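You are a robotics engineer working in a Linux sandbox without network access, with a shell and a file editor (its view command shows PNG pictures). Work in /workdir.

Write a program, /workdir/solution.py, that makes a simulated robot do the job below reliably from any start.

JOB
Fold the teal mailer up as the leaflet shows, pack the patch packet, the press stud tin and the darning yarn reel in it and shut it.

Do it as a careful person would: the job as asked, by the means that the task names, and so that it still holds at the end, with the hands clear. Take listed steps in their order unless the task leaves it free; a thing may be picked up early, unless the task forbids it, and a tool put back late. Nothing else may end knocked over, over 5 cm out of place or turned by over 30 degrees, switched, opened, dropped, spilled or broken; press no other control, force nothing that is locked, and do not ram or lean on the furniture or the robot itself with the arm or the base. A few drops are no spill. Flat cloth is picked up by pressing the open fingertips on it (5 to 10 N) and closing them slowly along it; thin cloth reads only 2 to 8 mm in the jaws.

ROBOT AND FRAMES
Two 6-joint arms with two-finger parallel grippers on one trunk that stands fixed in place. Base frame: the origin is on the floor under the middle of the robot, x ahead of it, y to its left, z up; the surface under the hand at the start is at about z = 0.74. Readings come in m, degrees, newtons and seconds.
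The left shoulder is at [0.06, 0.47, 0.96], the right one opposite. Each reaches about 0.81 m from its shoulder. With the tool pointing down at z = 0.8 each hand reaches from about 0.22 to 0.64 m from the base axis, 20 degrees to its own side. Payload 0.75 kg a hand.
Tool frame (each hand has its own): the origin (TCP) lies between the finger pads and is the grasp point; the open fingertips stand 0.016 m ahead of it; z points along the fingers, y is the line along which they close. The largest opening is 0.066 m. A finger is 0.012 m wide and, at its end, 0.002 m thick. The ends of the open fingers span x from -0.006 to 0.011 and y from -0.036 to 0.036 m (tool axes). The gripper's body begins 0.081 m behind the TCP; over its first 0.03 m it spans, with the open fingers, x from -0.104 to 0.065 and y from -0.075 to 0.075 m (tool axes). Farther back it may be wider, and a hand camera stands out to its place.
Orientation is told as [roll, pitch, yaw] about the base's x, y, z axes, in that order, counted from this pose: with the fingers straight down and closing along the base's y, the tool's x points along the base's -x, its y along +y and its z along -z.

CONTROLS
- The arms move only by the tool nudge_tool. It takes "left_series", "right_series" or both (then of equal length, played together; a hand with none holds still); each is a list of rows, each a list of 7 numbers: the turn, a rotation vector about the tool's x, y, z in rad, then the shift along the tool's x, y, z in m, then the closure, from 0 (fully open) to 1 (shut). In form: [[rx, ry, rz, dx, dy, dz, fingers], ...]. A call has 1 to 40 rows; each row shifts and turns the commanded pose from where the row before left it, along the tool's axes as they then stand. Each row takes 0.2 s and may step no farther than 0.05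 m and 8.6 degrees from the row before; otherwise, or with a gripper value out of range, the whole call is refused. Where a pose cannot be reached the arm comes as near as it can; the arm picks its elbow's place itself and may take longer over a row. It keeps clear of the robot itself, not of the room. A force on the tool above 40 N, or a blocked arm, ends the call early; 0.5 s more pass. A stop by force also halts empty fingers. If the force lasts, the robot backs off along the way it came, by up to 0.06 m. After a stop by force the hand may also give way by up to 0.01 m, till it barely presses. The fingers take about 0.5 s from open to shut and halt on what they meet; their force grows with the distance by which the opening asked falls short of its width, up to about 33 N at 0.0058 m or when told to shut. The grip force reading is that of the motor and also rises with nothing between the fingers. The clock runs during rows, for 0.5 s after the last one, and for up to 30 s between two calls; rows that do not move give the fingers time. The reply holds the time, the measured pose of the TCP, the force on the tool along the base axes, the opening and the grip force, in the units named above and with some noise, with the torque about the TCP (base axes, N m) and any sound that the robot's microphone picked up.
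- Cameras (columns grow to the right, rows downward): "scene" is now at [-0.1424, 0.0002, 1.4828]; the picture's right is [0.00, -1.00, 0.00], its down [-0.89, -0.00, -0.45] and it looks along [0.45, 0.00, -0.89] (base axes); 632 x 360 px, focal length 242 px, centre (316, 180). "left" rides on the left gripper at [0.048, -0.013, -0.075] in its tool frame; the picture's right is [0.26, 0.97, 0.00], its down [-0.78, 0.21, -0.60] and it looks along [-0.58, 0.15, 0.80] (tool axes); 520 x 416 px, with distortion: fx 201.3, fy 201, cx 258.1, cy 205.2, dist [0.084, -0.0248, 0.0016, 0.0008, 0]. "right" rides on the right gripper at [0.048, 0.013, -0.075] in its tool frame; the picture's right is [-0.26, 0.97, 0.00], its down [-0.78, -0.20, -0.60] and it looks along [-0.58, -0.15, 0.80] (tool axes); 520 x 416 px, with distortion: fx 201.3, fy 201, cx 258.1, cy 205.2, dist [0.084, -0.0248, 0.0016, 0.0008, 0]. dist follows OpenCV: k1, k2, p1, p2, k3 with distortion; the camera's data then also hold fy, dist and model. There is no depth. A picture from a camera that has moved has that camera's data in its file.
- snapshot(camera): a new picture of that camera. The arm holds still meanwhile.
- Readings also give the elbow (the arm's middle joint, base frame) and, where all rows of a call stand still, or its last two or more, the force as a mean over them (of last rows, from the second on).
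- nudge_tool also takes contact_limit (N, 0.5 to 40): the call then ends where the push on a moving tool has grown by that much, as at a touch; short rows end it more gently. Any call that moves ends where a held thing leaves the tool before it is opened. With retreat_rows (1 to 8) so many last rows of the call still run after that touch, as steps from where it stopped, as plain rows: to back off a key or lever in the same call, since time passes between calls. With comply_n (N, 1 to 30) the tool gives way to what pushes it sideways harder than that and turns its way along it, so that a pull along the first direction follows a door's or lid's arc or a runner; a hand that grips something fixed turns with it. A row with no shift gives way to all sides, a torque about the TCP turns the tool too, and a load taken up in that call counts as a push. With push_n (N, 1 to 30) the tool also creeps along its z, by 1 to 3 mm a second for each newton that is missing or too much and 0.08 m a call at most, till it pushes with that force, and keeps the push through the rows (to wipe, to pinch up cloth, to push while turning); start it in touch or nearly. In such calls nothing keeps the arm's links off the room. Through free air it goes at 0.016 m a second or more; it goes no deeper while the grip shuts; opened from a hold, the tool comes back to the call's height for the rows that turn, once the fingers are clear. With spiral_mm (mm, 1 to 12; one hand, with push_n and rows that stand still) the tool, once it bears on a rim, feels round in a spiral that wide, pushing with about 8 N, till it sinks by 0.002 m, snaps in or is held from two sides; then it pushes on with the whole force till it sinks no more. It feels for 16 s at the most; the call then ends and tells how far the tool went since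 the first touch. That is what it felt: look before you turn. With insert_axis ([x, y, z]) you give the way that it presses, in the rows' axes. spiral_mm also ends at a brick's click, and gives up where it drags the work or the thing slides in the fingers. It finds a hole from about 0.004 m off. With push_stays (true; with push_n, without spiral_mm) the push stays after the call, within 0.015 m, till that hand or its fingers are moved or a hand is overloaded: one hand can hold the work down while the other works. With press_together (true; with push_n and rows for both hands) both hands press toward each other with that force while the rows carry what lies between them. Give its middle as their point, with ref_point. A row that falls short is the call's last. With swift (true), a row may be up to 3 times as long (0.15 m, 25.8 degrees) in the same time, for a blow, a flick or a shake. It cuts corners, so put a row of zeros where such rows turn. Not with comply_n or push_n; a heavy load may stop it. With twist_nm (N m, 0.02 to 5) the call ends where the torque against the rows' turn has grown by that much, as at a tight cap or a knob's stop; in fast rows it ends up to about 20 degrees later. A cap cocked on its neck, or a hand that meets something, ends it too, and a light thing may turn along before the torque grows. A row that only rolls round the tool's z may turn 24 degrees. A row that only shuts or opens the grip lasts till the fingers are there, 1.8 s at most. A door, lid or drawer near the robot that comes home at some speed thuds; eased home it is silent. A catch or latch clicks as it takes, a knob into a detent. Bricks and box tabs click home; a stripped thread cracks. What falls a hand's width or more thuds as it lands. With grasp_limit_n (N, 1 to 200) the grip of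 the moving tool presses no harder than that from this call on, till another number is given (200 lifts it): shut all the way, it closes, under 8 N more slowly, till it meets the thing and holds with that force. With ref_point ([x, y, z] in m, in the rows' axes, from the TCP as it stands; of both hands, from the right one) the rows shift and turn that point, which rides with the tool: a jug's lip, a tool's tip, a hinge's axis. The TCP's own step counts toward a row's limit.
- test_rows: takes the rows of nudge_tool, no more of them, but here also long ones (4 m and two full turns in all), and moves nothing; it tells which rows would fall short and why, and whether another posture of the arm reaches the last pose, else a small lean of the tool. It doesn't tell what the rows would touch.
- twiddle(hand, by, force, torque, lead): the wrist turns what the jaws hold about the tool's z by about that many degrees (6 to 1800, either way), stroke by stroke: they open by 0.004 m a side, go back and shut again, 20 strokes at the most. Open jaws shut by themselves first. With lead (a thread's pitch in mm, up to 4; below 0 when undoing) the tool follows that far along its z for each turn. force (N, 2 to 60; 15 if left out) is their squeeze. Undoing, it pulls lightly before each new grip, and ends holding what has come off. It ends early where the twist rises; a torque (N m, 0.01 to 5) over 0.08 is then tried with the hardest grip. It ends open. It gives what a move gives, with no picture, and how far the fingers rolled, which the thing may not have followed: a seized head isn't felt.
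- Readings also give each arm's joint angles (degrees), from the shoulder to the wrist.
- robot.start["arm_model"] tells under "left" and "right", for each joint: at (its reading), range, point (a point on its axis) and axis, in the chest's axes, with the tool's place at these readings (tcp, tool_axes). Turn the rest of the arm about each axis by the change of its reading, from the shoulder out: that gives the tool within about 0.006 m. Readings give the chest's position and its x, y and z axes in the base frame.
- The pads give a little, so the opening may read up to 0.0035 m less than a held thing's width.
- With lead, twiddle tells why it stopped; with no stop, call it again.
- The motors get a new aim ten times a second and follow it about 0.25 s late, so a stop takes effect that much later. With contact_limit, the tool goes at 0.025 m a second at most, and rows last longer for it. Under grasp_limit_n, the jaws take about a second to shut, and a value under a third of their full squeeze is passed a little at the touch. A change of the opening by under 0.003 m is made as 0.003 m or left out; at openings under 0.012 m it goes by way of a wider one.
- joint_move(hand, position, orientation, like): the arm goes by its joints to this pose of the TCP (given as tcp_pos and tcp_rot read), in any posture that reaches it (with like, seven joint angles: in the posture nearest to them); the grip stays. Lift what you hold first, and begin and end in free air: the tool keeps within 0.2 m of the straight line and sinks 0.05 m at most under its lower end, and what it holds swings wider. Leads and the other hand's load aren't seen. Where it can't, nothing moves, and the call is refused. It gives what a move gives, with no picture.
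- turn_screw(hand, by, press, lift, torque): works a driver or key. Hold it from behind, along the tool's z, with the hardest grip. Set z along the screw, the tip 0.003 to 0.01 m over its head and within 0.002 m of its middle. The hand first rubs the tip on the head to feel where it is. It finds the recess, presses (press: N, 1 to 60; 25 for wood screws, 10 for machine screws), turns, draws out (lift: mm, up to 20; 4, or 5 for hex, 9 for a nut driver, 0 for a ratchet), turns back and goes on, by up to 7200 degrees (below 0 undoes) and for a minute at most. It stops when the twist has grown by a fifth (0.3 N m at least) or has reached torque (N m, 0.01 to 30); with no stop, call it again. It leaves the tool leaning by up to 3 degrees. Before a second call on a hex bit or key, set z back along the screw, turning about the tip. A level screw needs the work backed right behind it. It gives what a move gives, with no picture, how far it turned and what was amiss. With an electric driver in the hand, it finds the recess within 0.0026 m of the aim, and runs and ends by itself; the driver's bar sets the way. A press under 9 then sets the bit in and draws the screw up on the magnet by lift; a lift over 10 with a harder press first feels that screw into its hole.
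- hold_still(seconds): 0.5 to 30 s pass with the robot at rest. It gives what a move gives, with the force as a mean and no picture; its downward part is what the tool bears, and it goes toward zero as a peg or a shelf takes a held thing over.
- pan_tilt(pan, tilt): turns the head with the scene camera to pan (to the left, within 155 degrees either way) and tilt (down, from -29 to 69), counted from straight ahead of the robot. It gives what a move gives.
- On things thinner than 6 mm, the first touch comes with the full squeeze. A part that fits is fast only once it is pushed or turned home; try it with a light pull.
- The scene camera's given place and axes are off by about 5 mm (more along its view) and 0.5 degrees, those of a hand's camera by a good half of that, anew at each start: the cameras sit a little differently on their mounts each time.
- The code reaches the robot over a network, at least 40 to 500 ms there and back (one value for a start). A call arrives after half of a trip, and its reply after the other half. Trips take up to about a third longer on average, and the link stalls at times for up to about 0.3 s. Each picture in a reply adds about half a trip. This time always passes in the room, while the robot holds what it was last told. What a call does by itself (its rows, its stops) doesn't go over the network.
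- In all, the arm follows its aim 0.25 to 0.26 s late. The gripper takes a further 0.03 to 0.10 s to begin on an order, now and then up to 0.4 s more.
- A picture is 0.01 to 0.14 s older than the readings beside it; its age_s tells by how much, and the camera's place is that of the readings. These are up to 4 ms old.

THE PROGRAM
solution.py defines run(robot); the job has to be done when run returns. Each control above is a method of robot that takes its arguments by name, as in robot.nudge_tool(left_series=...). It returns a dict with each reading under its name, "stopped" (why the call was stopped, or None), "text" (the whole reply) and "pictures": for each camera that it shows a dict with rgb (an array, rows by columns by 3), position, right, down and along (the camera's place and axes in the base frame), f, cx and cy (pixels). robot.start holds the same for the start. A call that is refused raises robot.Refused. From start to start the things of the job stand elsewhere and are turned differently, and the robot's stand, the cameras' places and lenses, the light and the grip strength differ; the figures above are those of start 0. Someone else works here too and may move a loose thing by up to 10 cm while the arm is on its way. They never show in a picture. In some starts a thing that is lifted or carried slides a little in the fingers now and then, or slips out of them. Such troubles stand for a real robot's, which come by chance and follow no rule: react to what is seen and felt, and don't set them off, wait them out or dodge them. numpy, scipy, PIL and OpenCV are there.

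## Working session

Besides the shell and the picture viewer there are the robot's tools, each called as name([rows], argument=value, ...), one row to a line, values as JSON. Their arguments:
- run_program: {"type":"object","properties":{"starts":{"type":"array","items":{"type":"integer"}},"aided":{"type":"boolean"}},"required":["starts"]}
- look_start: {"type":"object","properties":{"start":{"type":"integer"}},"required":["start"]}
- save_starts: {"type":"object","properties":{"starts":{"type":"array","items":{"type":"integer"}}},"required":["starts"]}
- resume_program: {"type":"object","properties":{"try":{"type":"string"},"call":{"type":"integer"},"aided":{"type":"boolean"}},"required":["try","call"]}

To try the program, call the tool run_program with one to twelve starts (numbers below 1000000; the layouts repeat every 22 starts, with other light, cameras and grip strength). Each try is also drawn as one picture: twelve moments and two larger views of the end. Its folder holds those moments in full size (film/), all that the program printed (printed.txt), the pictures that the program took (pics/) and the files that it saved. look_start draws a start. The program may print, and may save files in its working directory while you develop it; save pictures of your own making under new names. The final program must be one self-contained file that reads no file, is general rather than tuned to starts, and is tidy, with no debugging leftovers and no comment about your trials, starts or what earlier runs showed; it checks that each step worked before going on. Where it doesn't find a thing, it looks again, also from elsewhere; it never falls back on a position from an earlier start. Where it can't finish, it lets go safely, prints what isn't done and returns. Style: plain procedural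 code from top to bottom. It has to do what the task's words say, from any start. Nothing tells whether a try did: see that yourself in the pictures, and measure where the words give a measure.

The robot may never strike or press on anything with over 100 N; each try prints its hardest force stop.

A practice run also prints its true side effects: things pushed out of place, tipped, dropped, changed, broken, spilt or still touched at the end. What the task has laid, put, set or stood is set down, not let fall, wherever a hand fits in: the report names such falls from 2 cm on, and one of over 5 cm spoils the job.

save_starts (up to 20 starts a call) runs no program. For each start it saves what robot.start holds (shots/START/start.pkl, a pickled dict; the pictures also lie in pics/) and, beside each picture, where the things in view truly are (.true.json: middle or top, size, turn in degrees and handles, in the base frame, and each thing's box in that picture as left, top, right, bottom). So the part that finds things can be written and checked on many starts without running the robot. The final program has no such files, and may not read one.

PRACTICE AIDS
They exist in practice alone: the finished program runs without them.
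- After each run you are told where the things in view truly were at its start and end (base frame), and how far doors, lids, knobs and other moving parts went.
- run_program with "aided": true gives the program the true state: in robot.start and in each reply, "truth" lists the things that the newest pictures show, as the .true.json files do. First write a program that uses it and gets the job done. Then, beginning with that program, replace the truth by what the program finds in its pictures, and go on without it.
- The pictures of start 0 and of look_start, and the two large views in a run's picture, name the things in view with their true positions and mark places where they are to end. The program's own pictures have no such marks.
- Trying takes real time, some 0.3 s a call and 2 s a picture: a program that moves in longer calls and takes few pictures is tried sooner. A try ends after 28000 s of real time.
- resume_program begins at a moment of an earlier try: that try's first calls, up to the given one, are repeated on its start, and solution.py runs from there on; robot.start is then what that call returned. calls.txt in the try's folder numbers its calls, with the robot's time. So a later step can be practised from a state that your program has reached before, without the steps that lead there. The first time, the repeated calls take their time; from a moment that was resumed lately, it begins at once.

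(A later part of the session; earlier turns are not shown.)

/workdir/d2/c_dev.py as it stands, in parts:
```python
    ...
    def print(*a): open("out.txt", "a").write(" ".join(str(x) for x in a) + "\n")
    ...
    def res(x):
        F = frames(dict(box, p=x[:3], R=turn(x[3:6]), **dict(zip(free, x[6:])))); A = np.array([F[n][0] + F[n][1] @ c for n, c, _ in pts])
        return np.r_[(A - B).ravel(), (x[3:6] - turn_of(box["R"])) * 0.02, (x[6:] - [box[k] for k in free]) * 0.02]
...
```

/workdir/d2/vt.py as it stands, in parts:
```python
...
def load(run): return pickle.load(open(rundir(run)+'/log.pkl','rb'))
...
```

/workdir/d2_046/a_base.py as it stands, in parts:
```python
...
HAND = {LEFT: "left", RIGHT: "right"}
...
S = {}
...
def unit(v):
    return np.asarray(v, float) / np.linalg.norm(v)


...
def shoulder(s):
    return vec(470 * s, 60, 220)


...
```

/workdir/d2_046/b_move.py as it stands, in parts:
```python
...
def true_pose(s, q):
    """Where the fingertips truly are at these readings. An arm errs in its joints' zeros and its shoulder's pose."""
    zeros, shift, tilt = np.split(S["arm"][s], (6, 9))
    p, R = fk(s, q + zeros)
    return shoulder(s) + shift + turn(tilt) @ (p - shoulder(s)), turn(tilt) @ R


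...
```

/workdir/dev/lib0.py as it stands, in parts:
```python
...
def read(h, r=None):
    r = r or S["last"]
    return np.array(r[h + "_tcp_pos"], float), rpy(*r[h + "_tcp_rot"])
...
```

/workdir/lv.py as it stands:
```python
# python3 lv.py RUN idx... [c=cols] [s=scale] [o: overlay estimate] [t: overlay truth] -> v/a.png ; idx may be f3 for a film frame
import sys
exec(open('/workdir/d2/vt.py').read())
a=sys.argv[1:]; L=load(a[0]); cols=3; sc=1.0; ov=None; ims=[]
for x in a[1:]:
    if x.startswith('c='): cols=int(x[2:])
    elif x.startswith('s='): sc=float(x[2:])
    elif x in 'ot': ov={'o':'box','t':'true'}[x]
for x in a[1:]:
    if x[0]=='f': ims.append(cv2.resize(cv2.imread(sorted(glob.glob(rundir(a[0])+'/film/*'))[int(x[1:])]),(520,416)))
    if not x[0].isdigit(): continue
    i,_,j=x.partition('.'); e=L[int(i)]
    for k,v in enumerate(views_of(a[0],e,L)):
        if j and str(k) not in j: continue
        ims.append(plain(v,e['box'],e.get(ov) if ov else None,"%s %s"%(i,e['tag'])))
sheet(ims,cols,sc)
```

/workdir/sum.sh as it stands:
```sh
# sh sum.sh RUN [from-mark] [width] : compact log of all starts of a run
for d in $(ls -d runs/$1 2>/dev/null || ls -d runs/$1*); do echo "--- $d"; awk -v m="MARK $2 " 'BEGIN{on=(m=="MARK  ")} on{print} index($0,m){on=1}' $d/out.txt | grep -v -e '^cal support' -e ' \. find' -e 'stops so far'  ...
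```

View /workdir/v/a.png

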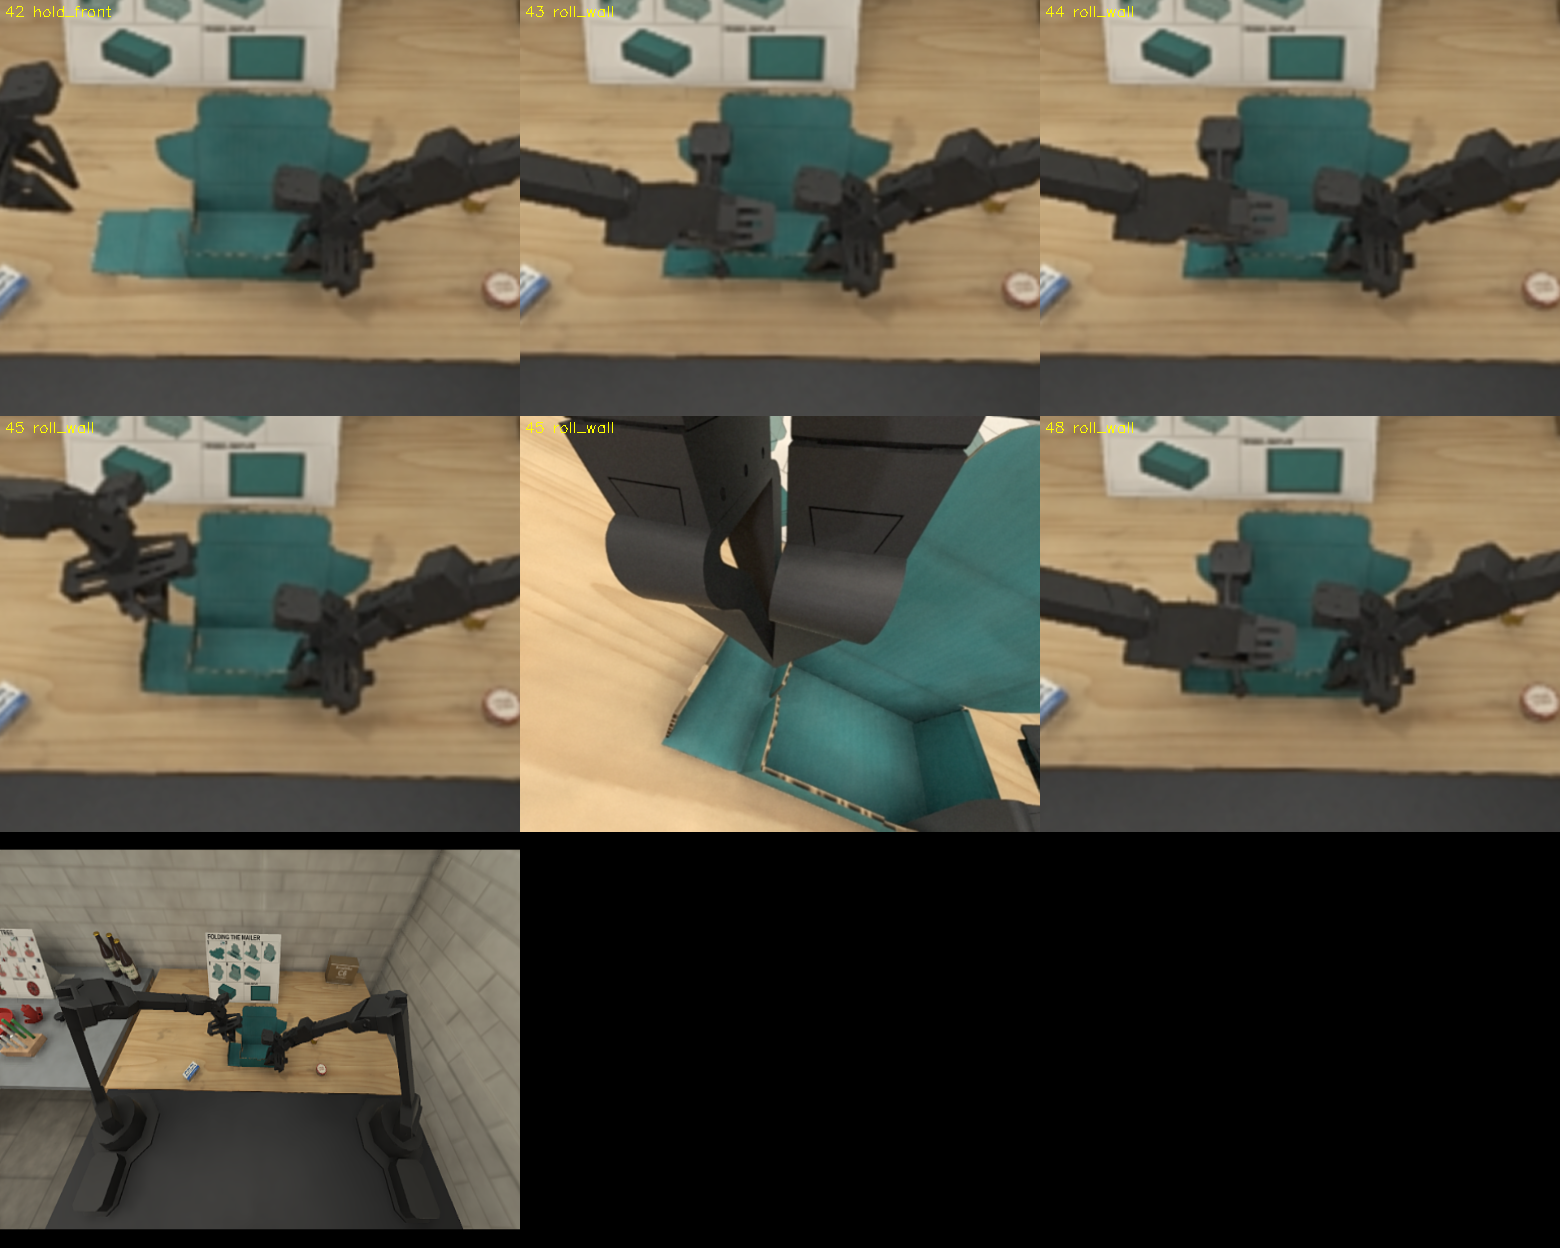

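```bash
cd /workdir && cat d2/vt.py | head -30; cat d2/dry.py | head -100
```

```text
import pickle,glob,sys,time
dry=True
for f in ('a_base','b_move','c_dev','e_see','f_find'): exec(open('/workdir/d2/%s.py'%f).read())
S["arm"]={s:np.zeros(12) for s in HAND}
S["mount"]={s:np.zeros(6) for s in (-1,0,1)}
CAM={'scene':0,'left':-1,'right':1}
import json
def rundir(run): return sorted(glob.glob('/workdir/runs/'+run+'*'),key=len)[0]
def load(run): return pickle.load(open(rundir(run)+'/log.pkl','rb'))
def views_of(run,e,L):
    files=sorted((f for f in glob.glob(rundir(run)+'/pics/*.json') if not f.endswith('true.json')),key=lambda f:int(f.split('/')[-1].split('_')[0]))[-L[-1]['count']:]
    S["arm"],S["mount"]=dict(e['arm']),dict(e['mount']); out=[]
    for sn in e['snaps']:
        f=files[sn['n']]; P=json.load(open(f)); P['rgb']=cv2.imread(f[:-4]+'png')[:,:,::-1]; S["reply"]=sn['reply']; out.append(make_view(sn['s'],P))
    return out
def plain(view,box,model=None,label=''):
    k=4 if view['s']==0 else 2; im=(255*(np.ascontiguousarray(view['rgb'][:,:,::-1])/255.)**0.8).astype(np.uint8); im=cv2.resize(im,None,fx=k,fy=k,interpolation=cv2.INTER_CUBIC)
    if model:
        for n,(p0,R0) in frames(model).items():
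            Q=np.c_[PANELS[n][3],np.full(len(PANELS[n][3]),1.4)]@R0.T+p0
            if ((Q-view['c'])@view['R'][:,2]>5).all(): cv2.polylines(im,[((project(view,Q)+.5)*k).astype(np.int32)],True,(0,0,255))
    if view['s']==0:
        c=project(view,box['p']+[0,30,40])*k; im=cv2.getRectSubPix(im,(650,520),(float(c[0]),float(c[1])))
    else: im=im[::-1,::-1]
    im=cv2.resize(np.ascontiguousarray(im),(520,416),interpolation=cv2.INTER_AREA); cv2.putText(im,label,(4,16),0,0.5,(0,255,255),1); return im
def view_of(e):
    S["reply"]=e.get('reply',e); return make_view(CAM[e['cam']],e['pic'])
def overlay(view,box,reach=6,label='',k=None):
    im=np.ascontiguousarray(view['rgb'][:,:,::-1]); im=(255*(im/255.)**0.8).astype(np.uint8); k=k or (4 if view['s']==0 else 1)
    im=cv2.resize(im,None,fx=k,fy=k,interpolation=cv2.INTER_CUBIC)
# dry run: python3 d2/dry.py  (runs solution.py on a perfect fake robot, prints clearances per move)
import sys, functools, pickle
from scipy.spatial import ConvexHull
dry = True
exec(open(sys.argv[1] if len(sys.argv) > 1 else '/workdir/solution.py').read())
def boxpts(x, y, z): return [(a, b, c) for a in x for b in y for c in z]
def hulls(s, gap):
    g = gap / 2; H = {}
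    for t, k in ((1, "f+"), (-1, "f-")):
        H[k] = boxpts((-6, 6), (t * g, t * (g + 2)), (16,)) + boxpts((-22, 24), (t * g, t * (g + 19)), (-47,)) + boxpts((-22, 28), (t * g, t * (g + 23)), (-58,)) + boxpts((-22, 20), (t * g, t * (g + 23)), (-81,))
    H["rail"] = boxpts((-24, 20), (-75, 75), (-81, -111)); H["motor"] = boxpts((-28, 28), (-32, 32), (-111, -222)); y = 15 * s
    H["cam"] = boxpts((42, 65), (y - 12, y + 12), (-73, -97)) + boxpts((20,), (y - 5, y + 5), (-90, -98))
    H["bump"] = [(x, y, z) for y in (-21, 21) for x, z in ((-63, -114), (-102, -96), (-111, -117), (-73, -140), (-30, -114), (-30, -135))]
    return {k: np.array(v, float) - [0, 0, 16] for k, v in H.items()}
def _samp(P, d=7):
    P = np.array(P, float); out = []
    for a, b in zip(P, np.roll(P, -1, 0)):
        k = max(1, int(np.linalg.norm(b - a) / 4)); out += [a + (b - a) * i / k for i in range(k)]
    out += [(x, y) for x in np.arange(P[:, 0].min() + 2, P[:, 0].max(), d) for y in np.arange(P[:, 1].min() + 2, P[:, 1].max(), d) if cv2.pointPolygonTest(P.astype(np.float32), (x, y), False) > 0]
    return np.c_[np.array(out), np.full(len(out), 1.4)]
SAMP = {k: _samp(v[3]) for k, v in PANELS.items()}
@functools.lru_cache(None)
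def planes(s, gap): return {k: np.unique(ConvexHull(v).equations.round(4), axis=0) for k, v in hulls(s, gap).items()}
@functools.lru_cache(None)
def hpts(s, gap):
    o = []
    for v in hulls(s, gap).values():
        for t in ConvexHull(v).simplices:
            a, b, c = v[t]; o += [a, b, c] + [x * u + y * (1 - u) for u in (.25, .5, .75) for x, y in ((a, b), (b, c), (a, c))]
    return np.unique(np.array(o).round(1), axis=0)
def dist(s, aim, P, parts):
    Q = (P - aim["p"]) @ aim["R"]; best = (999, "", 0)
    for k, E in planes(s, max(3, round(aim["gap"]))).items():
        if k[0] not in parts: continue
        d = (Q @ E[:, :3].T + E[:, 3]).max(1); i = d.argmin()
        if d[i] < best[0]: best = (d[i], k, i)
    return best
FRAMES = []
def dev_check(tracks, shapes):
    n = max(len(t) for t in tracks.values()); W = {}; qs = dict(S["joints"])
    def note(k, v, what=""):
        if k not in W or v < W[k][0]: W[k] = (v, what)
    for i in range(n):
        box = shapes[i] if shapes else S.get("box") or flat_box(0, 350); F = frames(box)
        C = np.vstack([SAMP[k] @ F[k][1].T + F[k][0] for k in PANELS]); N = np.concatenate([[k] * len(SAMP[k]) for k in PANELS])
        aims = {s: tracks[s][min(i, len(tracks[s]) - 1)] if s in tracks else S["aim"][s] for s in HAND}
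        pts = {s: hpts(s, max(3, round(a["gap"]))) @ a["R"].T + a["p"] for s, a in aims.items()}
        FRAMES.append((box, aims))
        if shapes: note("boxz", C[:, 2].min() - 1.4, short(N[C[:, 2].argmin()]))
        note("hands", min(dist(LEFT, aims[LEFT], pts[RIGHT], "frmcb")[0], dist(RIGHT, aims[RIGHT], pts[LEFT], "frmcb")[0]), "@%d" % i)
        for s in tracks:
            h = HAND[s][0].upper(); a = aims[s]; P = pts[s]; body = hpts(s, max(3, round(a["gap"])))[:, 2] < -45
            d, k, j = dist(s, a, C, "rmcb"); note(h + "body", d - 1.4, "%s/%s@%d" % (k, short(N[j]), i))
            m = N != (S["hold"][s][0] if s in S["hold"] else "")
            d, k, j = dist(s, a, C[m], "f"); note(h + "fing", d - 1.4, "%s@%d" % (short(N[m][j]), i))
            note(h + "table", P[body, 2].min()); note(h + "plat", np.maximum(P[:, 1] - 179, P[:, 2] - 95).min())
            q = ik(s, a["p"], a["R"], qs[s]); note(h + "jump", 25 - abs(q - qs[s]).max(), "@%d" % i); qs[s] = q
            mg = np.minimum(JOINT_HIGH - q, q - JOINT_LOW); note(h + "joint", mg.min(), "q%d=%d@%d" % (mg.argmin(), q[mg.argmin()], i)); note(h + "q4", abs(q[4]))
            note(h + "reach", 605 - np.linalg.norm(a["p"] - WRIST * a["R"][:, 2] - shoulder(s)))
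    lim = dict(boxz=-1, hands=25, body=18, fing=4, table=25, plat=20, jump=3, joint=8, q4=12, reach=25)
    import inspect; fr = [f for f in inspect.stack() if f.function not in ("dev_check", "move", "follow", "<module>")][0]
    bad = " ".join("%s=%.0f%s" % (k, v, "(" + w + ")" if w else "") for k, (v, w) in W.items() if v < lim[k if k in lim else k[1:]])
    if bad: print("  f%d-%d %s:%d" % (len(FRAMES) - n, len(FRAMES) - 1, fr.function, fr.lineno), bad)
class Fake:
    class Refused(Exception): pass
    def __init__(self):
        self.start = pickle.load(open('/workdir/shots/6/start.pkl', 'rb')); self.r = dict(self.start)
    def nudge_tool(self, left_series=None, right_series=None, **kw):
        self.r = dict(self.r, t=self.r["t"] + 0.2 * len(left_series or right_series) + 0.8, stopped=None, text="click click")
        for s in HAND:
            q = S["joints"][s]; p, R = fk(s, q); h = HAND[s]
            self.r[h + "_tcp_pos"] = TO_TABLE.T @ (p - TIP * R[:, 2] + TABLE_Z * UP) / 1000
            self.r[h + "_tcp_rot"] = Rotation.from_matrix(TO_TABLE.T @ R @ np.diag([-1., 1, -1])).as_euler("xyz", degrees=True)
            self.r[h + "_joint angles"] = np.insert(q, 2, 0); self.r[h + "_finger_gap"] = max(S["aim"][s]["gap"], S["widths"].get(s, 2.2)) / 1000
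        return self.r
    def joint_move(self, **kw): return self.r
    def pan_tilt(self, **kw): return self.r
    def hold_still(self, seconds): return self.r
def draw(idx, name='/workdir/v/a.png'):
    rows = []
    for i in idx:
        box, aims = FRAMES[i]; F = frames(box); row = []
        for V in (np.array([[1, 0, 0], [0, -1, 0]]), np.array([[1, 0, 0], [0, 0, -1]]), np.array([[0, 1, 0], [0, 0, -1]])):
            im = np.full((300, 480, 3), 255, np.uint8); f = lambda P: (((P - [0, 375, 0]) @ V.T) * 0.8 + [240, 170 if V[1, 1] else 290]).astype(np.int32)
            for k, v in PANELS.items(): cv2.polylines(im, [f(np.c_[v[3], np.full(len(v[3]), 1.4)] @ F[k][1].T + F[k][0])], True, (120, 120, 0))
            for s, a in aims.items():
                for P in hulls(s, a["gap"]).values(): cv2.polylines(im, [cv2.convexHull(f(P @ a["R"].T + a["p"]))], True, (0, 0, 200) if s > 0 else (200, 0, 0))
            cv2.putText(im, str(i), (3, 15), 0, 0.5, (0, 0, 0)); row.append(im)
        rows.append(np.hstack(row))
    cv2.imwrite(name, np.vstack(rows))
import os
def calibrate():
    for s in HAND: take_over(s)
    S["box"] = flat_box(*eval(os.environ.get("B", "20,360,15"))); move({s: [dict(parked(s), gap=66)] for s in HAND})
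STEPS[0] = ("cal", calibrate)
run(Fake())
pickle.dump(FRAMES, open('/workdir/dev/frames.pkl', 'wb'))
if len(sys.argv) > 2: draw([int(a) for a in sys.argv[2:]])
```

```bash
cd /workdir && cat > d2/t7.py <<'E'
exec(open('/workdir/d2/vt.py').read())
for d in sorted(glob.glob('/workdir/runs/04[56]*')):
    run=d.split('/')[-1]; L=load(run); o=[]
    for i,e in enumerate(L):
        if e.get('tag')=='pinch<hold_front' and len(e['hold'])==2:
            o.append(' '.join("%s(%.0f,%.0f,%.0f)"%(HAND[s][0],*h[1][:2],np.degrees(np.arctan2(-h[2][0,2],h[2][1,2]))) for s,h in e['hold'].items()))
    print(run,' | '.join(o))
E
python3 d2/t7.py; python3 d2/dry.py | grep -e let_go -e hold_front -e == | head -40
```

```text
045_start0 r(60,-72,20) l(-25,-76,-37) | l(-23,-74,-39) r(25,-76,37)
045_start13 r(62,-70,21) l(-25,-76,-37) | l(-22,-74,-39) r(25,-76,37)
045_start14 r(64,-68,22) l(-25,-76,-37)
045_start17 r(62,-73,21) l(-25,-76,-37) | l(-22,-74,-38) r(25,-76,37)
045_start2 r(62,-74,20) l(-25,-76,-37) | l(-21,-75,-39) r(25,-76,37)
045_start4 r(62,-74,20) l(-25,-76,-37) | l(-23,-76,-39) r(25,-76,37)
045_start7 r(61,-73,21) l(-25,-76,-37) | l(-24,-74,-38) r(25,-76,37)
045_start9 r(61,-74,19) l(-25,-76,-37) | l(-23,-74,-39) r(25,-76,37)
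046_start14 r(62,-75,20) l(-25,-76,-37) | l(-22,-76,-37) r(25,-76,37)
046_start2 r(61,-78,20) l(-25,-76,-37) | l(-23,-73,-38) r(25,-76,37)
046_start20 r(63,-74,20) l(-25,-76,-37) | l(-23,-75,-38) r(25,-76,37)
046_start21 r(61,-77,21) l(-25,-76,-37) | l(-20,-77,-38) r(25,-76,37)
046_start4 r(60,-76,20) l(-25,-76,-37) | l(-22,-75,-38) r(25,-76,37)
046_start5 r(62,-77,21) l(-25,-76,-37) | l(-21,-76,-37) r(25,-76,37)
046_start7 r(60,-77,20) l(-25,-76,-37) | l(-22,-76,-37) r(25,-76,37)
046_start9 r(59,-77,19) l(-25,-76,-37) | l(-22,-76,-37) r(25,-76,37)
== cal 2
== both 51
== walls 65
  f236-237 hold_front:1108 Rfing=0(Rfe@0)
== lbe 76
  f274-275 hold_front:1108 Rfing=0(Rfe@0)
== lfe 87
  f330-336 let_go:983 hands=17(@0) Rfing=4(Rfe@0)
== rbe 108
== rfe 119
== rwall 156
  f580-586 let_go:983 hands=21(@0) Lfing=2(front@0)
  f594-595 hold_front:1108 Rfing=-0(Rinner@0)
== lwall 196
  f709-710 hold_front:1108 Rfing=-0(Rinner@0)
  f711-717 let_go:983 Rfing=-0(Rinner@2)
== packet 245
== tin 275
== reel 311
  f1161-1166 let_go:983 Lfing=1(Lwing@0) Rfing=1(Rwing@0)
== creased 329
== wings 340
  f1286-1291 let_go:983 Lfing=3(tuck@0)
== tuck 362
== shut 389
```

```bash
cd /workdir && grep -n -A3 -B3 "^[0-9]* *13[0-9]\." runs/046_start20/calls.txt | cut -c1-250 | head -30; grep -a "stopped in" runs/046_start20/out.txt; cat runs/046_start20/printed.txt | head; python3 - <<'E'
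exec(open('/workdir/d2/vt.py').read())
R=pickle.load(open('/workdir/runs/046_start20/res.pkl','rb')); L=load('046_start20'); S['arm']=L[4]['arm']
for r in R:
    if 1 in r and 124<r[1][6]<150:
        print(r[1][6],*[ "%s aim %s at %s q %s"%(s,true_pose(s,r[s][0])[0],true_pose(s,r[s][1])[0],r[s][1].round()) for s in (-1,1)])
E
python3 lv.py 046_start20 4 5 c=2 s=1.3
```

```text
62-62 121.9 s nudge_tool
63-63 125.0 s nudge_tool
64-64 125.5 s snapshot
65:65 130.1 s nudge_tool
66:66 130.5 s snapshot
67:67 131.1 s snapshot
68:68 131.7 s snapshot
69:69 133.6 s nudge_tool
70:70 134.9 s nudge_tool
71:71 137.0 s nudge_tool
72:72 139.1 s nudge_tool
73-73 140.2 s joint_move
74-74 141.3 s joint_move
75-75 141.7 s snapshot
   >> stopped in row 7 (right hand): the force on the tool passed its limit at 40 N (the readings are from after the stop); the commanded pose is now the measured one
125.0 -1 aim [-300.  330.  240.] at [-299.7  329.2  239.2] q [ 26.  -9. 113.  11.  72.  -9.] 1 aim [298.1 326.7 239.2] at [299.4 329.1 244.6] q [ 27. -10. 112.   8.  72. -12.]
130.1 -1 aim [-65.8 415.   45. ] at [-66.7 415.5  42.4] q [ 47.  38.  86.   6.  40. -99.] 1 aim [237.4 350.3  44.8] at [238.9 348.6  43.6] q [ 40.  14. 130.  -6.  18. -76.]
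133.6 -1 aim [-65.7 415.    8. ] at [-67.4 413.1   5.1] q [  47.   42.   87.    7.   36. -100.] 1 aim [237.5 350.2   8. ] at [239.4 347.6   6.1] q [ 40.  21. 131. -10.  11. -72.]
134.9 -1 aim [-65.7 415.    8. ] at [-66.2 413.3   5.6] q [ 47.  42.  86.   6.  36. -99.] 1 aim [237.5 350.2   8. ] at [237.3 349.    6.6] q [ 40.  21. 130.  -8.  11. -73.]
137.0 -1 aim [-58.5 403.2  -0. ] at [-62.2 405.7   0.9] q [ 48.  42.  88.   6.  34. -97.] 1 aim [226.1 342.4   0. ] at [233.9 348.5  -0.1] q [ 41.  23. 130. -14.  10. -65.]
139.1 -1 aim [-141.3  358.4    0. ] at [-83.8 390.9   5.3] q [ 48.  38.  96.   5.  30. -94.] 1 aim [149.7 355.4  -0. ] at [213.  350.7  -0.2] q [ 43.  24. 126. -10.  13. -71.]
140.2 -1 aim [-83.8 390.9   5.3] at [-83.  391.4   5.7] q [ 48.  38.  95.   5.  30. -94.] 1 aim [149.7 355.4  -0. ] at [213.2 350.6  -0.2] q [ 43.  24. 126. -11.  13. -71.]
141.3 -1 aim [-83.8 390.9   5.3] at [-83.  391.4   5.9] q [ 48.  38.  95.   5.  30. -94.] 1 aim [213.2 350.6  -0.2] at [213.2 350.7  -0.1] q [ 43.  24. 126. -11.  13. -71.]
143.1 -1 aim [-83.  391.4   5.9] at [-83.3 391.3   5.9] q [ 48.  38.  95.   5.  30. -94.] 1 aim [213.2 350.6  -0.2] at [213.2 350.7   0. ] q [ 43.  24. 126. -11.  13. -71.]
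145.0 -1 aim [-83.  391.4   5.9] at [-82.7 391.    6.1] q [ 48.  38.  95.   5.  30. -94.] 1 aim [213.2 350.6  -0.2] at [213.2 350.7   0. ] q [ 43.  24. 126. -11.  13. -71.]
146.1 -1 aim [-83.  391.4   5.9] at [-82.6 391.1   6.2] q [ 48.  38.  95.   5.  30. -94.] 1 aim [213.2 350.6  -0.2] at [213.1 350.7   0.1] q [ 43.  24. 126. -10.  13. -71.]
147.5 -1 aim [-96.3 381.2  63.5] at [-97.1 381.3  63. ] q [ 48.  28.  99.   4.  36. -94.] 1 aim [213.2 350.6  -0.2] at [213.1 350.7   0.1] q [ 43.  24. 126. -10.  13. -71.]
```

View /workdir/v/a.png

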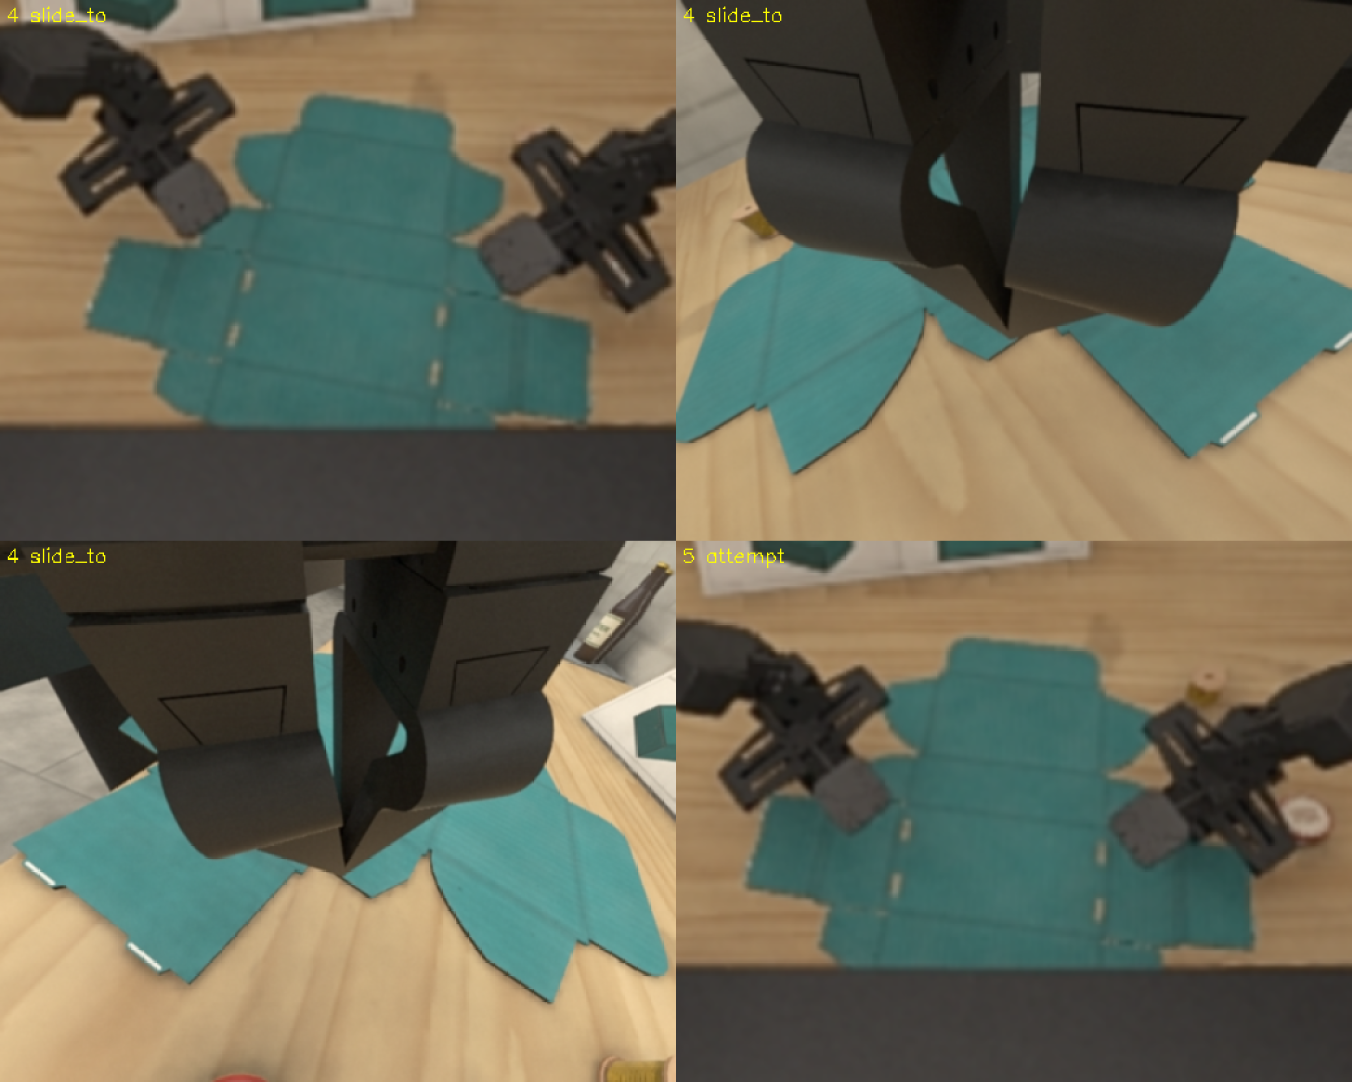

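```bash
cd /workdir && cat > d2/t8.py <<'E'
exec(open('/workdir/d2/vt.py').read())
rows=[]
for d in sorted(glob.glob('/workdir/runs/04[56]*')):
    run=d.split('/')[-1]; L=load(run); R=pickle.load(open(d+'/res.pkl','rb')); S['arm']=L[0]['arm']; prev=None
    for r in R:
        if len(r)==2 and r[1][6]<260 and prev is not None and all(abs(r[s][4][2]+2)<.01 and abs(prev[s][4][2]+2)<.01 for s in HAND):
            for s in HAND:
                a,p,a0=true_pose(s,r[s][0])[0],true_pose(s,r[s][1])[0],true_pose(s,prev[s][0])[0]
                rad=unit((a-shoulder(s))*(1,1,0)); m=a-a0
                if np.linalg.norm(m)>4: rows.append((m@rad/np.linalg.norm(m),np.linalg.norm(m),np.linalg.norm((a-shoulder(s))[:2]),(a-p)@unit(m),p[2],r[s][1][4],run[4:]))
        prev=r if len(r)==2 else None
rows.sort()
for r in rows[::2]: print("out %.2f len %.0f r %.0f lag %.1f z %.1f q4 %.0f %s"%r)
E
python3 d2/t8.py
```

```text
out -1.00 len 15 r 428 lag 0.2 z 0.3 q4 18 start2
out -1.00 len 10 r 432 lag -0.6 z 0.4 q4 20 start14
out -1.00 len 13 r 427 lag -0.6 z 0.5 q4 19 start14
out -0.99 len 189 r 446 lag -0.6 z 0.1 q4 21 start13
out -0.97 len 94 r 444 lag 66.0 z 5.3 q4 30 start20
out -0.97 len 10 r 429 lag -0.9 z 0.2 q4 18 start17
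out -0.96 len 9 r 434 lag -1.3 z -0.0 q4 19 start9
out -0.95 len 10 r 430 lag 0.3 z 0.1 q4 19 start9
out -0.93 len 99 r 444 lag 1.8 z 0.9 q4 21 start21
out -0.89 len 60 r 442 lag 0.2 z 0.1 q4 21 start14
out -0.86 len 9 r 496 lag 0.2 z 0.5 q4 69 start7
out -0.80 len 127 r 444 lag -0.5 z -0.4 q4 18 start5
out -0.79 len 125 r 441 lag -0.3 z 0.3 q4 19 start4
out -0.75 len 88 r 440 lag 0.6 z 0.1 q4 19 start9
out -0.72 len 89 r 440 lag -0.5 z -0.0 q4 24 start7
out -0.60 len 93 r 442 lag -1.0 z 0.3 q4 20 start9
out -0.47 len 101 r 439 lag -0.3 z 0.3 q4 20 start17
out -0.38 len 6 r 437 lag 0.5 z -0.2 q4 23 start7
out -0.21 len 8 r 442 lag -0.1 z 0.2 q4 20 start4
out -0.06 len 4 r 442 lag 0.6 z 3.7 q4 20 start9
out 0.02 len 11 r 441 lag 0.6 z 0.3 q4 20 start4
out 0.10 len 7 r 443 lag 0.4 z 3.5 q4 21 start9
out 0.17 len 4 r 442 lag 0.4 z 1.5 q4 21 start17
out 0.29 len 8 r 505 lag 3.4 z 0.1 q4 72 start4
out 0.43 len 10 r 506 lag 10.3 z 0.5 q4 72 start7
out 0.49 len 92 r 434 lag 2.6 z 0.0 q4 20 start13
out 0.52 len 13 r 440 lag 3.1 z -0.1 q4 21 start13
out 0.53 len 11 r 509 lag 8.8 z -0.1 q4 71 start14
out 0.59 len 6 r 509 lag 2.1 z 0.0 q4 73 start4
out 0.64 len 7 r 502 lag 6.8 z 0.5 q4 71 start7
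out 0.65 len 26 r 503 lag 7.8 z 0.1 q4 70 start14
out 0.70 len 12 r 512 lag 2.8 z -0.1 q4 70 start20
out 0.73 len 65 r 504 lag 2.7 z 0.0 q4 71 start2
out 0.76 len 71 r 504 lag 2.2 z -0.1 q4 68 start20
out 0.84 len 78 r 436 lag 63.2 z -0.2 q4 13 start20
out 0.93 len 20 r 506 lag -0.0 z -0.0 q4 72 start4
out 0.99 len 14 r 506 lag 5.3 z 0.4 q4 74 start5
```

```bash
cd /workdir && for d in runs/046*; do echo "--- $d"; grep -a -B3 -e "in tray" $d/out.txt | grep -a -e find -e "in tray" | cut -c1-100| sed 's/  */ /g' | tr '\n' ';'; echo; done; sh sum.sh 046_start7 lwall 200 | head -24
```

```text
--- runs/046_start14
 . find patch packet -1 0.89 [-39. 389. 0.] 270 False; . in tray patch packet 0.78; . find press stud tin 1 0.69 [ 34. 399. 0.] 0 False; . in tray press stud tin 1.0; . find darning yarn reel 1 0.66 [ 4. 358. 0.] 0 False; . find darning yarn reel 1 0.4 [115. 393. 0.] 88 True; . in tray darning yarn reel 1.0;
--- runs/046_start2

--- runs/046_start20
 . find patch packet -1 0.91 [-34. 380. 0.] 270 False; . in tray patch packet 0.82; . find press stud tin 1 0.69 [ 41. 395. 0.] 0 False; . in tray press stud tin 1.0; . find darning yarn reel 1 0.63 [ 11. 357. 0.] 0 False; . find darning yarn reel 1 0.31 [ 30. 341. 0.] 137 True; . in tray darning yarn reel 1.0;
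--- runs/046_start21
 . find patch packet -1 0.91 [-43. 372. 0.] 270 False; . in tray patch packet 0.71; . find press stud tin 1 0.63 [ 31. 388. 0.] 0 False; . in tray press stud tin 1.0; . find darning yarn reel 1 0.6 [ 2. 348. 0.] 0 False; . find darning yarn reel 1 0.32 [112. 392. 0.] 86 True; . in tray darning yarn reel 1.0;
--- runs/046_start4
 . find patch packet -1 0.88 [-38. 379. 0.] 270 False; . in tray patch packet 0.86; . find press stud tin 1 0.64 [ 41. 390. 0.] 0 False; . in tray press stud tin 1.0; . find darning yarn reel 1 0.56 [ 10. 355. 0.] 0 False; . find darning yarn reel 1 0.29 [ 27. 336. 0.] 131 True; . in tray darning yarn reel 1.0;
--- runs/046_start5
 . find patch packet -1 0.9 [-42. 378. 0.] 270 False; . in tray patch packet 0.92; . find press stud tin 1 0.67 [ 35. 388. 0.] 0 False; . in tray press stud tin 1.0; . find darning yarn reel 1 0.62 [ 3. 349. 0.] 0 False; . find darning yarn reel 1 0.36 [117. 400. 0.] 86 True; . in tray darning yarn reel 1.0;
--- runs/046_start7
 . find patch packet -1 0.86 [-40. 381. 0.] 270 False; . in tray patch packet 0.71; . find press stud tin 1 0.72 [ 38. 397. 0.] 0 False; . in tray press stud tin 1.0; . find darning yarn reel 1 0.55 [ 6. 353. 0.] 0 False; . find darning yarn reel 1 0.42 [119. 386. 0.] 84 True; . in tray darning yarn reel 1.0;
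--- runs/046_start9
 . find patch packet -1 0.89 [-41. 364. 0.] 272 False; . in tray patch packet 0.86; . find press stud tin 1 0.66 [ 34. 392. 0.] 0 False; . in tray press stud tin 1.0; . find darning yarn reel 1 0.64 [ 1. 356. 0.] 0 False; . find darning yarn reel 1 0.33 [116. 398. 0.] 84 True; . in tray darning yarn reel 1.0;
--- runs/046_start7
#49 hold_front t368 p [-0.5 374.2 0.2] r [0.2 0.1 -0.1] front=90 back=89 lid=2 Ltop=90 Rtop=95 Rinner=84 ERR [0.8 0.9 0 ] [-0.4 -0.2 -0.2] Ltop-4 Rtop-9 Linner+4 Rinner+9 n 169
#50 centre_tray t375 p [2.6 373.2 0.2] r [0.2 0.1 0 ] front=90 back=89 lid=2? Ltop=90 Rtop=95 Rinner=84 ERR [0.4 1.4 -0.2] [-0.3 -0.2 -0.1] Ltop-4 Rtop-9 Linner+4 Rinner+9 n 229
 patch packet gap 43.1
#51 (pick_up) t388 p [2.6 373 0.3] r [0 0 0] front=90 back=89 lid=2? Ltop=90 Rtop=95 Rinner=84 
 >> stopped in row 5 (left hand): the held thing left the tool; the commanded pose is now the measured one
Trouble: the left hand lost its grip
#52 (attempt) t391 p [2.6 373.2 0.2] r [0.4 0 0 ] front=90 back=89 lid=2 Ltop=90 Rtop=95 Rinner=84 
== MARK trouble t 391.5
#53 centre_tray t405 p [2.6 373.2 0.2] r [0.4 0 0 ] front=90 back=89 lid=2 Ltop=90 Rtop=95 Rinner=84 ERR [0.4 1.4 -0.3] [-0.4 -0.1 -0.1] Ltop-4 Rtop-9 Linner+4 Rinner+9 n 231
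 patch packet gap 43.1
#54 (pick_up) t418 p [2.6 373 0.3] r [0 0 0] front=90 back=89 lid=2 Ltop=90 Rtop=95 Rinner=84 
 ITEM patch packet [-186.7 355.3 85 ] -179.0 1 t 425.3
#55 pack t425 p [2.6 373.1 0.4] r [0.1 0 0 ] front=90 back=89 lid=2 Ltop=90 Rtop=95 Rinner=84 ERR [1.1 0.8 -0.3] [-0.2 -0.1 -0.1] Ltop-4 Rtop-9 Linner+4 Rinner+9 n 280
 ITEM patch packet [-37.6 380.1 12 ] -179.0 1 t 429.9
#56 (set_down) t429 p [1.3 372.9 0.3] r [0.2 0.1 -0.4] front=90 back=89 lid=2 Ltop=90 Rtop=95 Rinner=84 
#57 pack t446 p [-2.1 371.1 0.2] r [0.5 0 -1.7] front=90 back=89 lid=2 Ltop=90 Rtop=95 Rinner=84 ERR [0.5 1.9 -0.3] [-0.5 -0.1 -0.1] Ltop-4 Rtop-9 Linner+4 Rinner+9 n 229
 in tray patch packet 0.71
== MARK packet t 446.8
#58 centre_tray t446 p [-2.1 371.1 0.2] r [0.5 0 -1.7] front=90 back=89 lid=2? Ltop=90 Rtop=95 Rinner=84 ERR [0.3 1.9 -0.3] [-0.5 0 -0.1] Ltop-4 Rtop-9 Linner+4 Rinner+9 n 229
 press stud tin gap 47.1
#59 (pick_up) t457 p [-2.1 370.9 0.3] r [0.1 0 -1.8] front=90 back=89 lid=2 Ltop=90 Rtop=95 Rinner=84 
 ITEM press stud tin [189.3 351.8 86 ] 59.0 0 t 464.1
#60 pack t464 p [-2.1 370.9 0.3] r [0.1 0 -1.7] front=90 back=89 lid=2 Ltop=90 Rtop=95 Rinner=84 ERR [-0.5 1.3 -0.2] [-0.3 0.2 0 ] Ltop-4 Rtop-9 Linner+4 Rinner+9 n 276
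```

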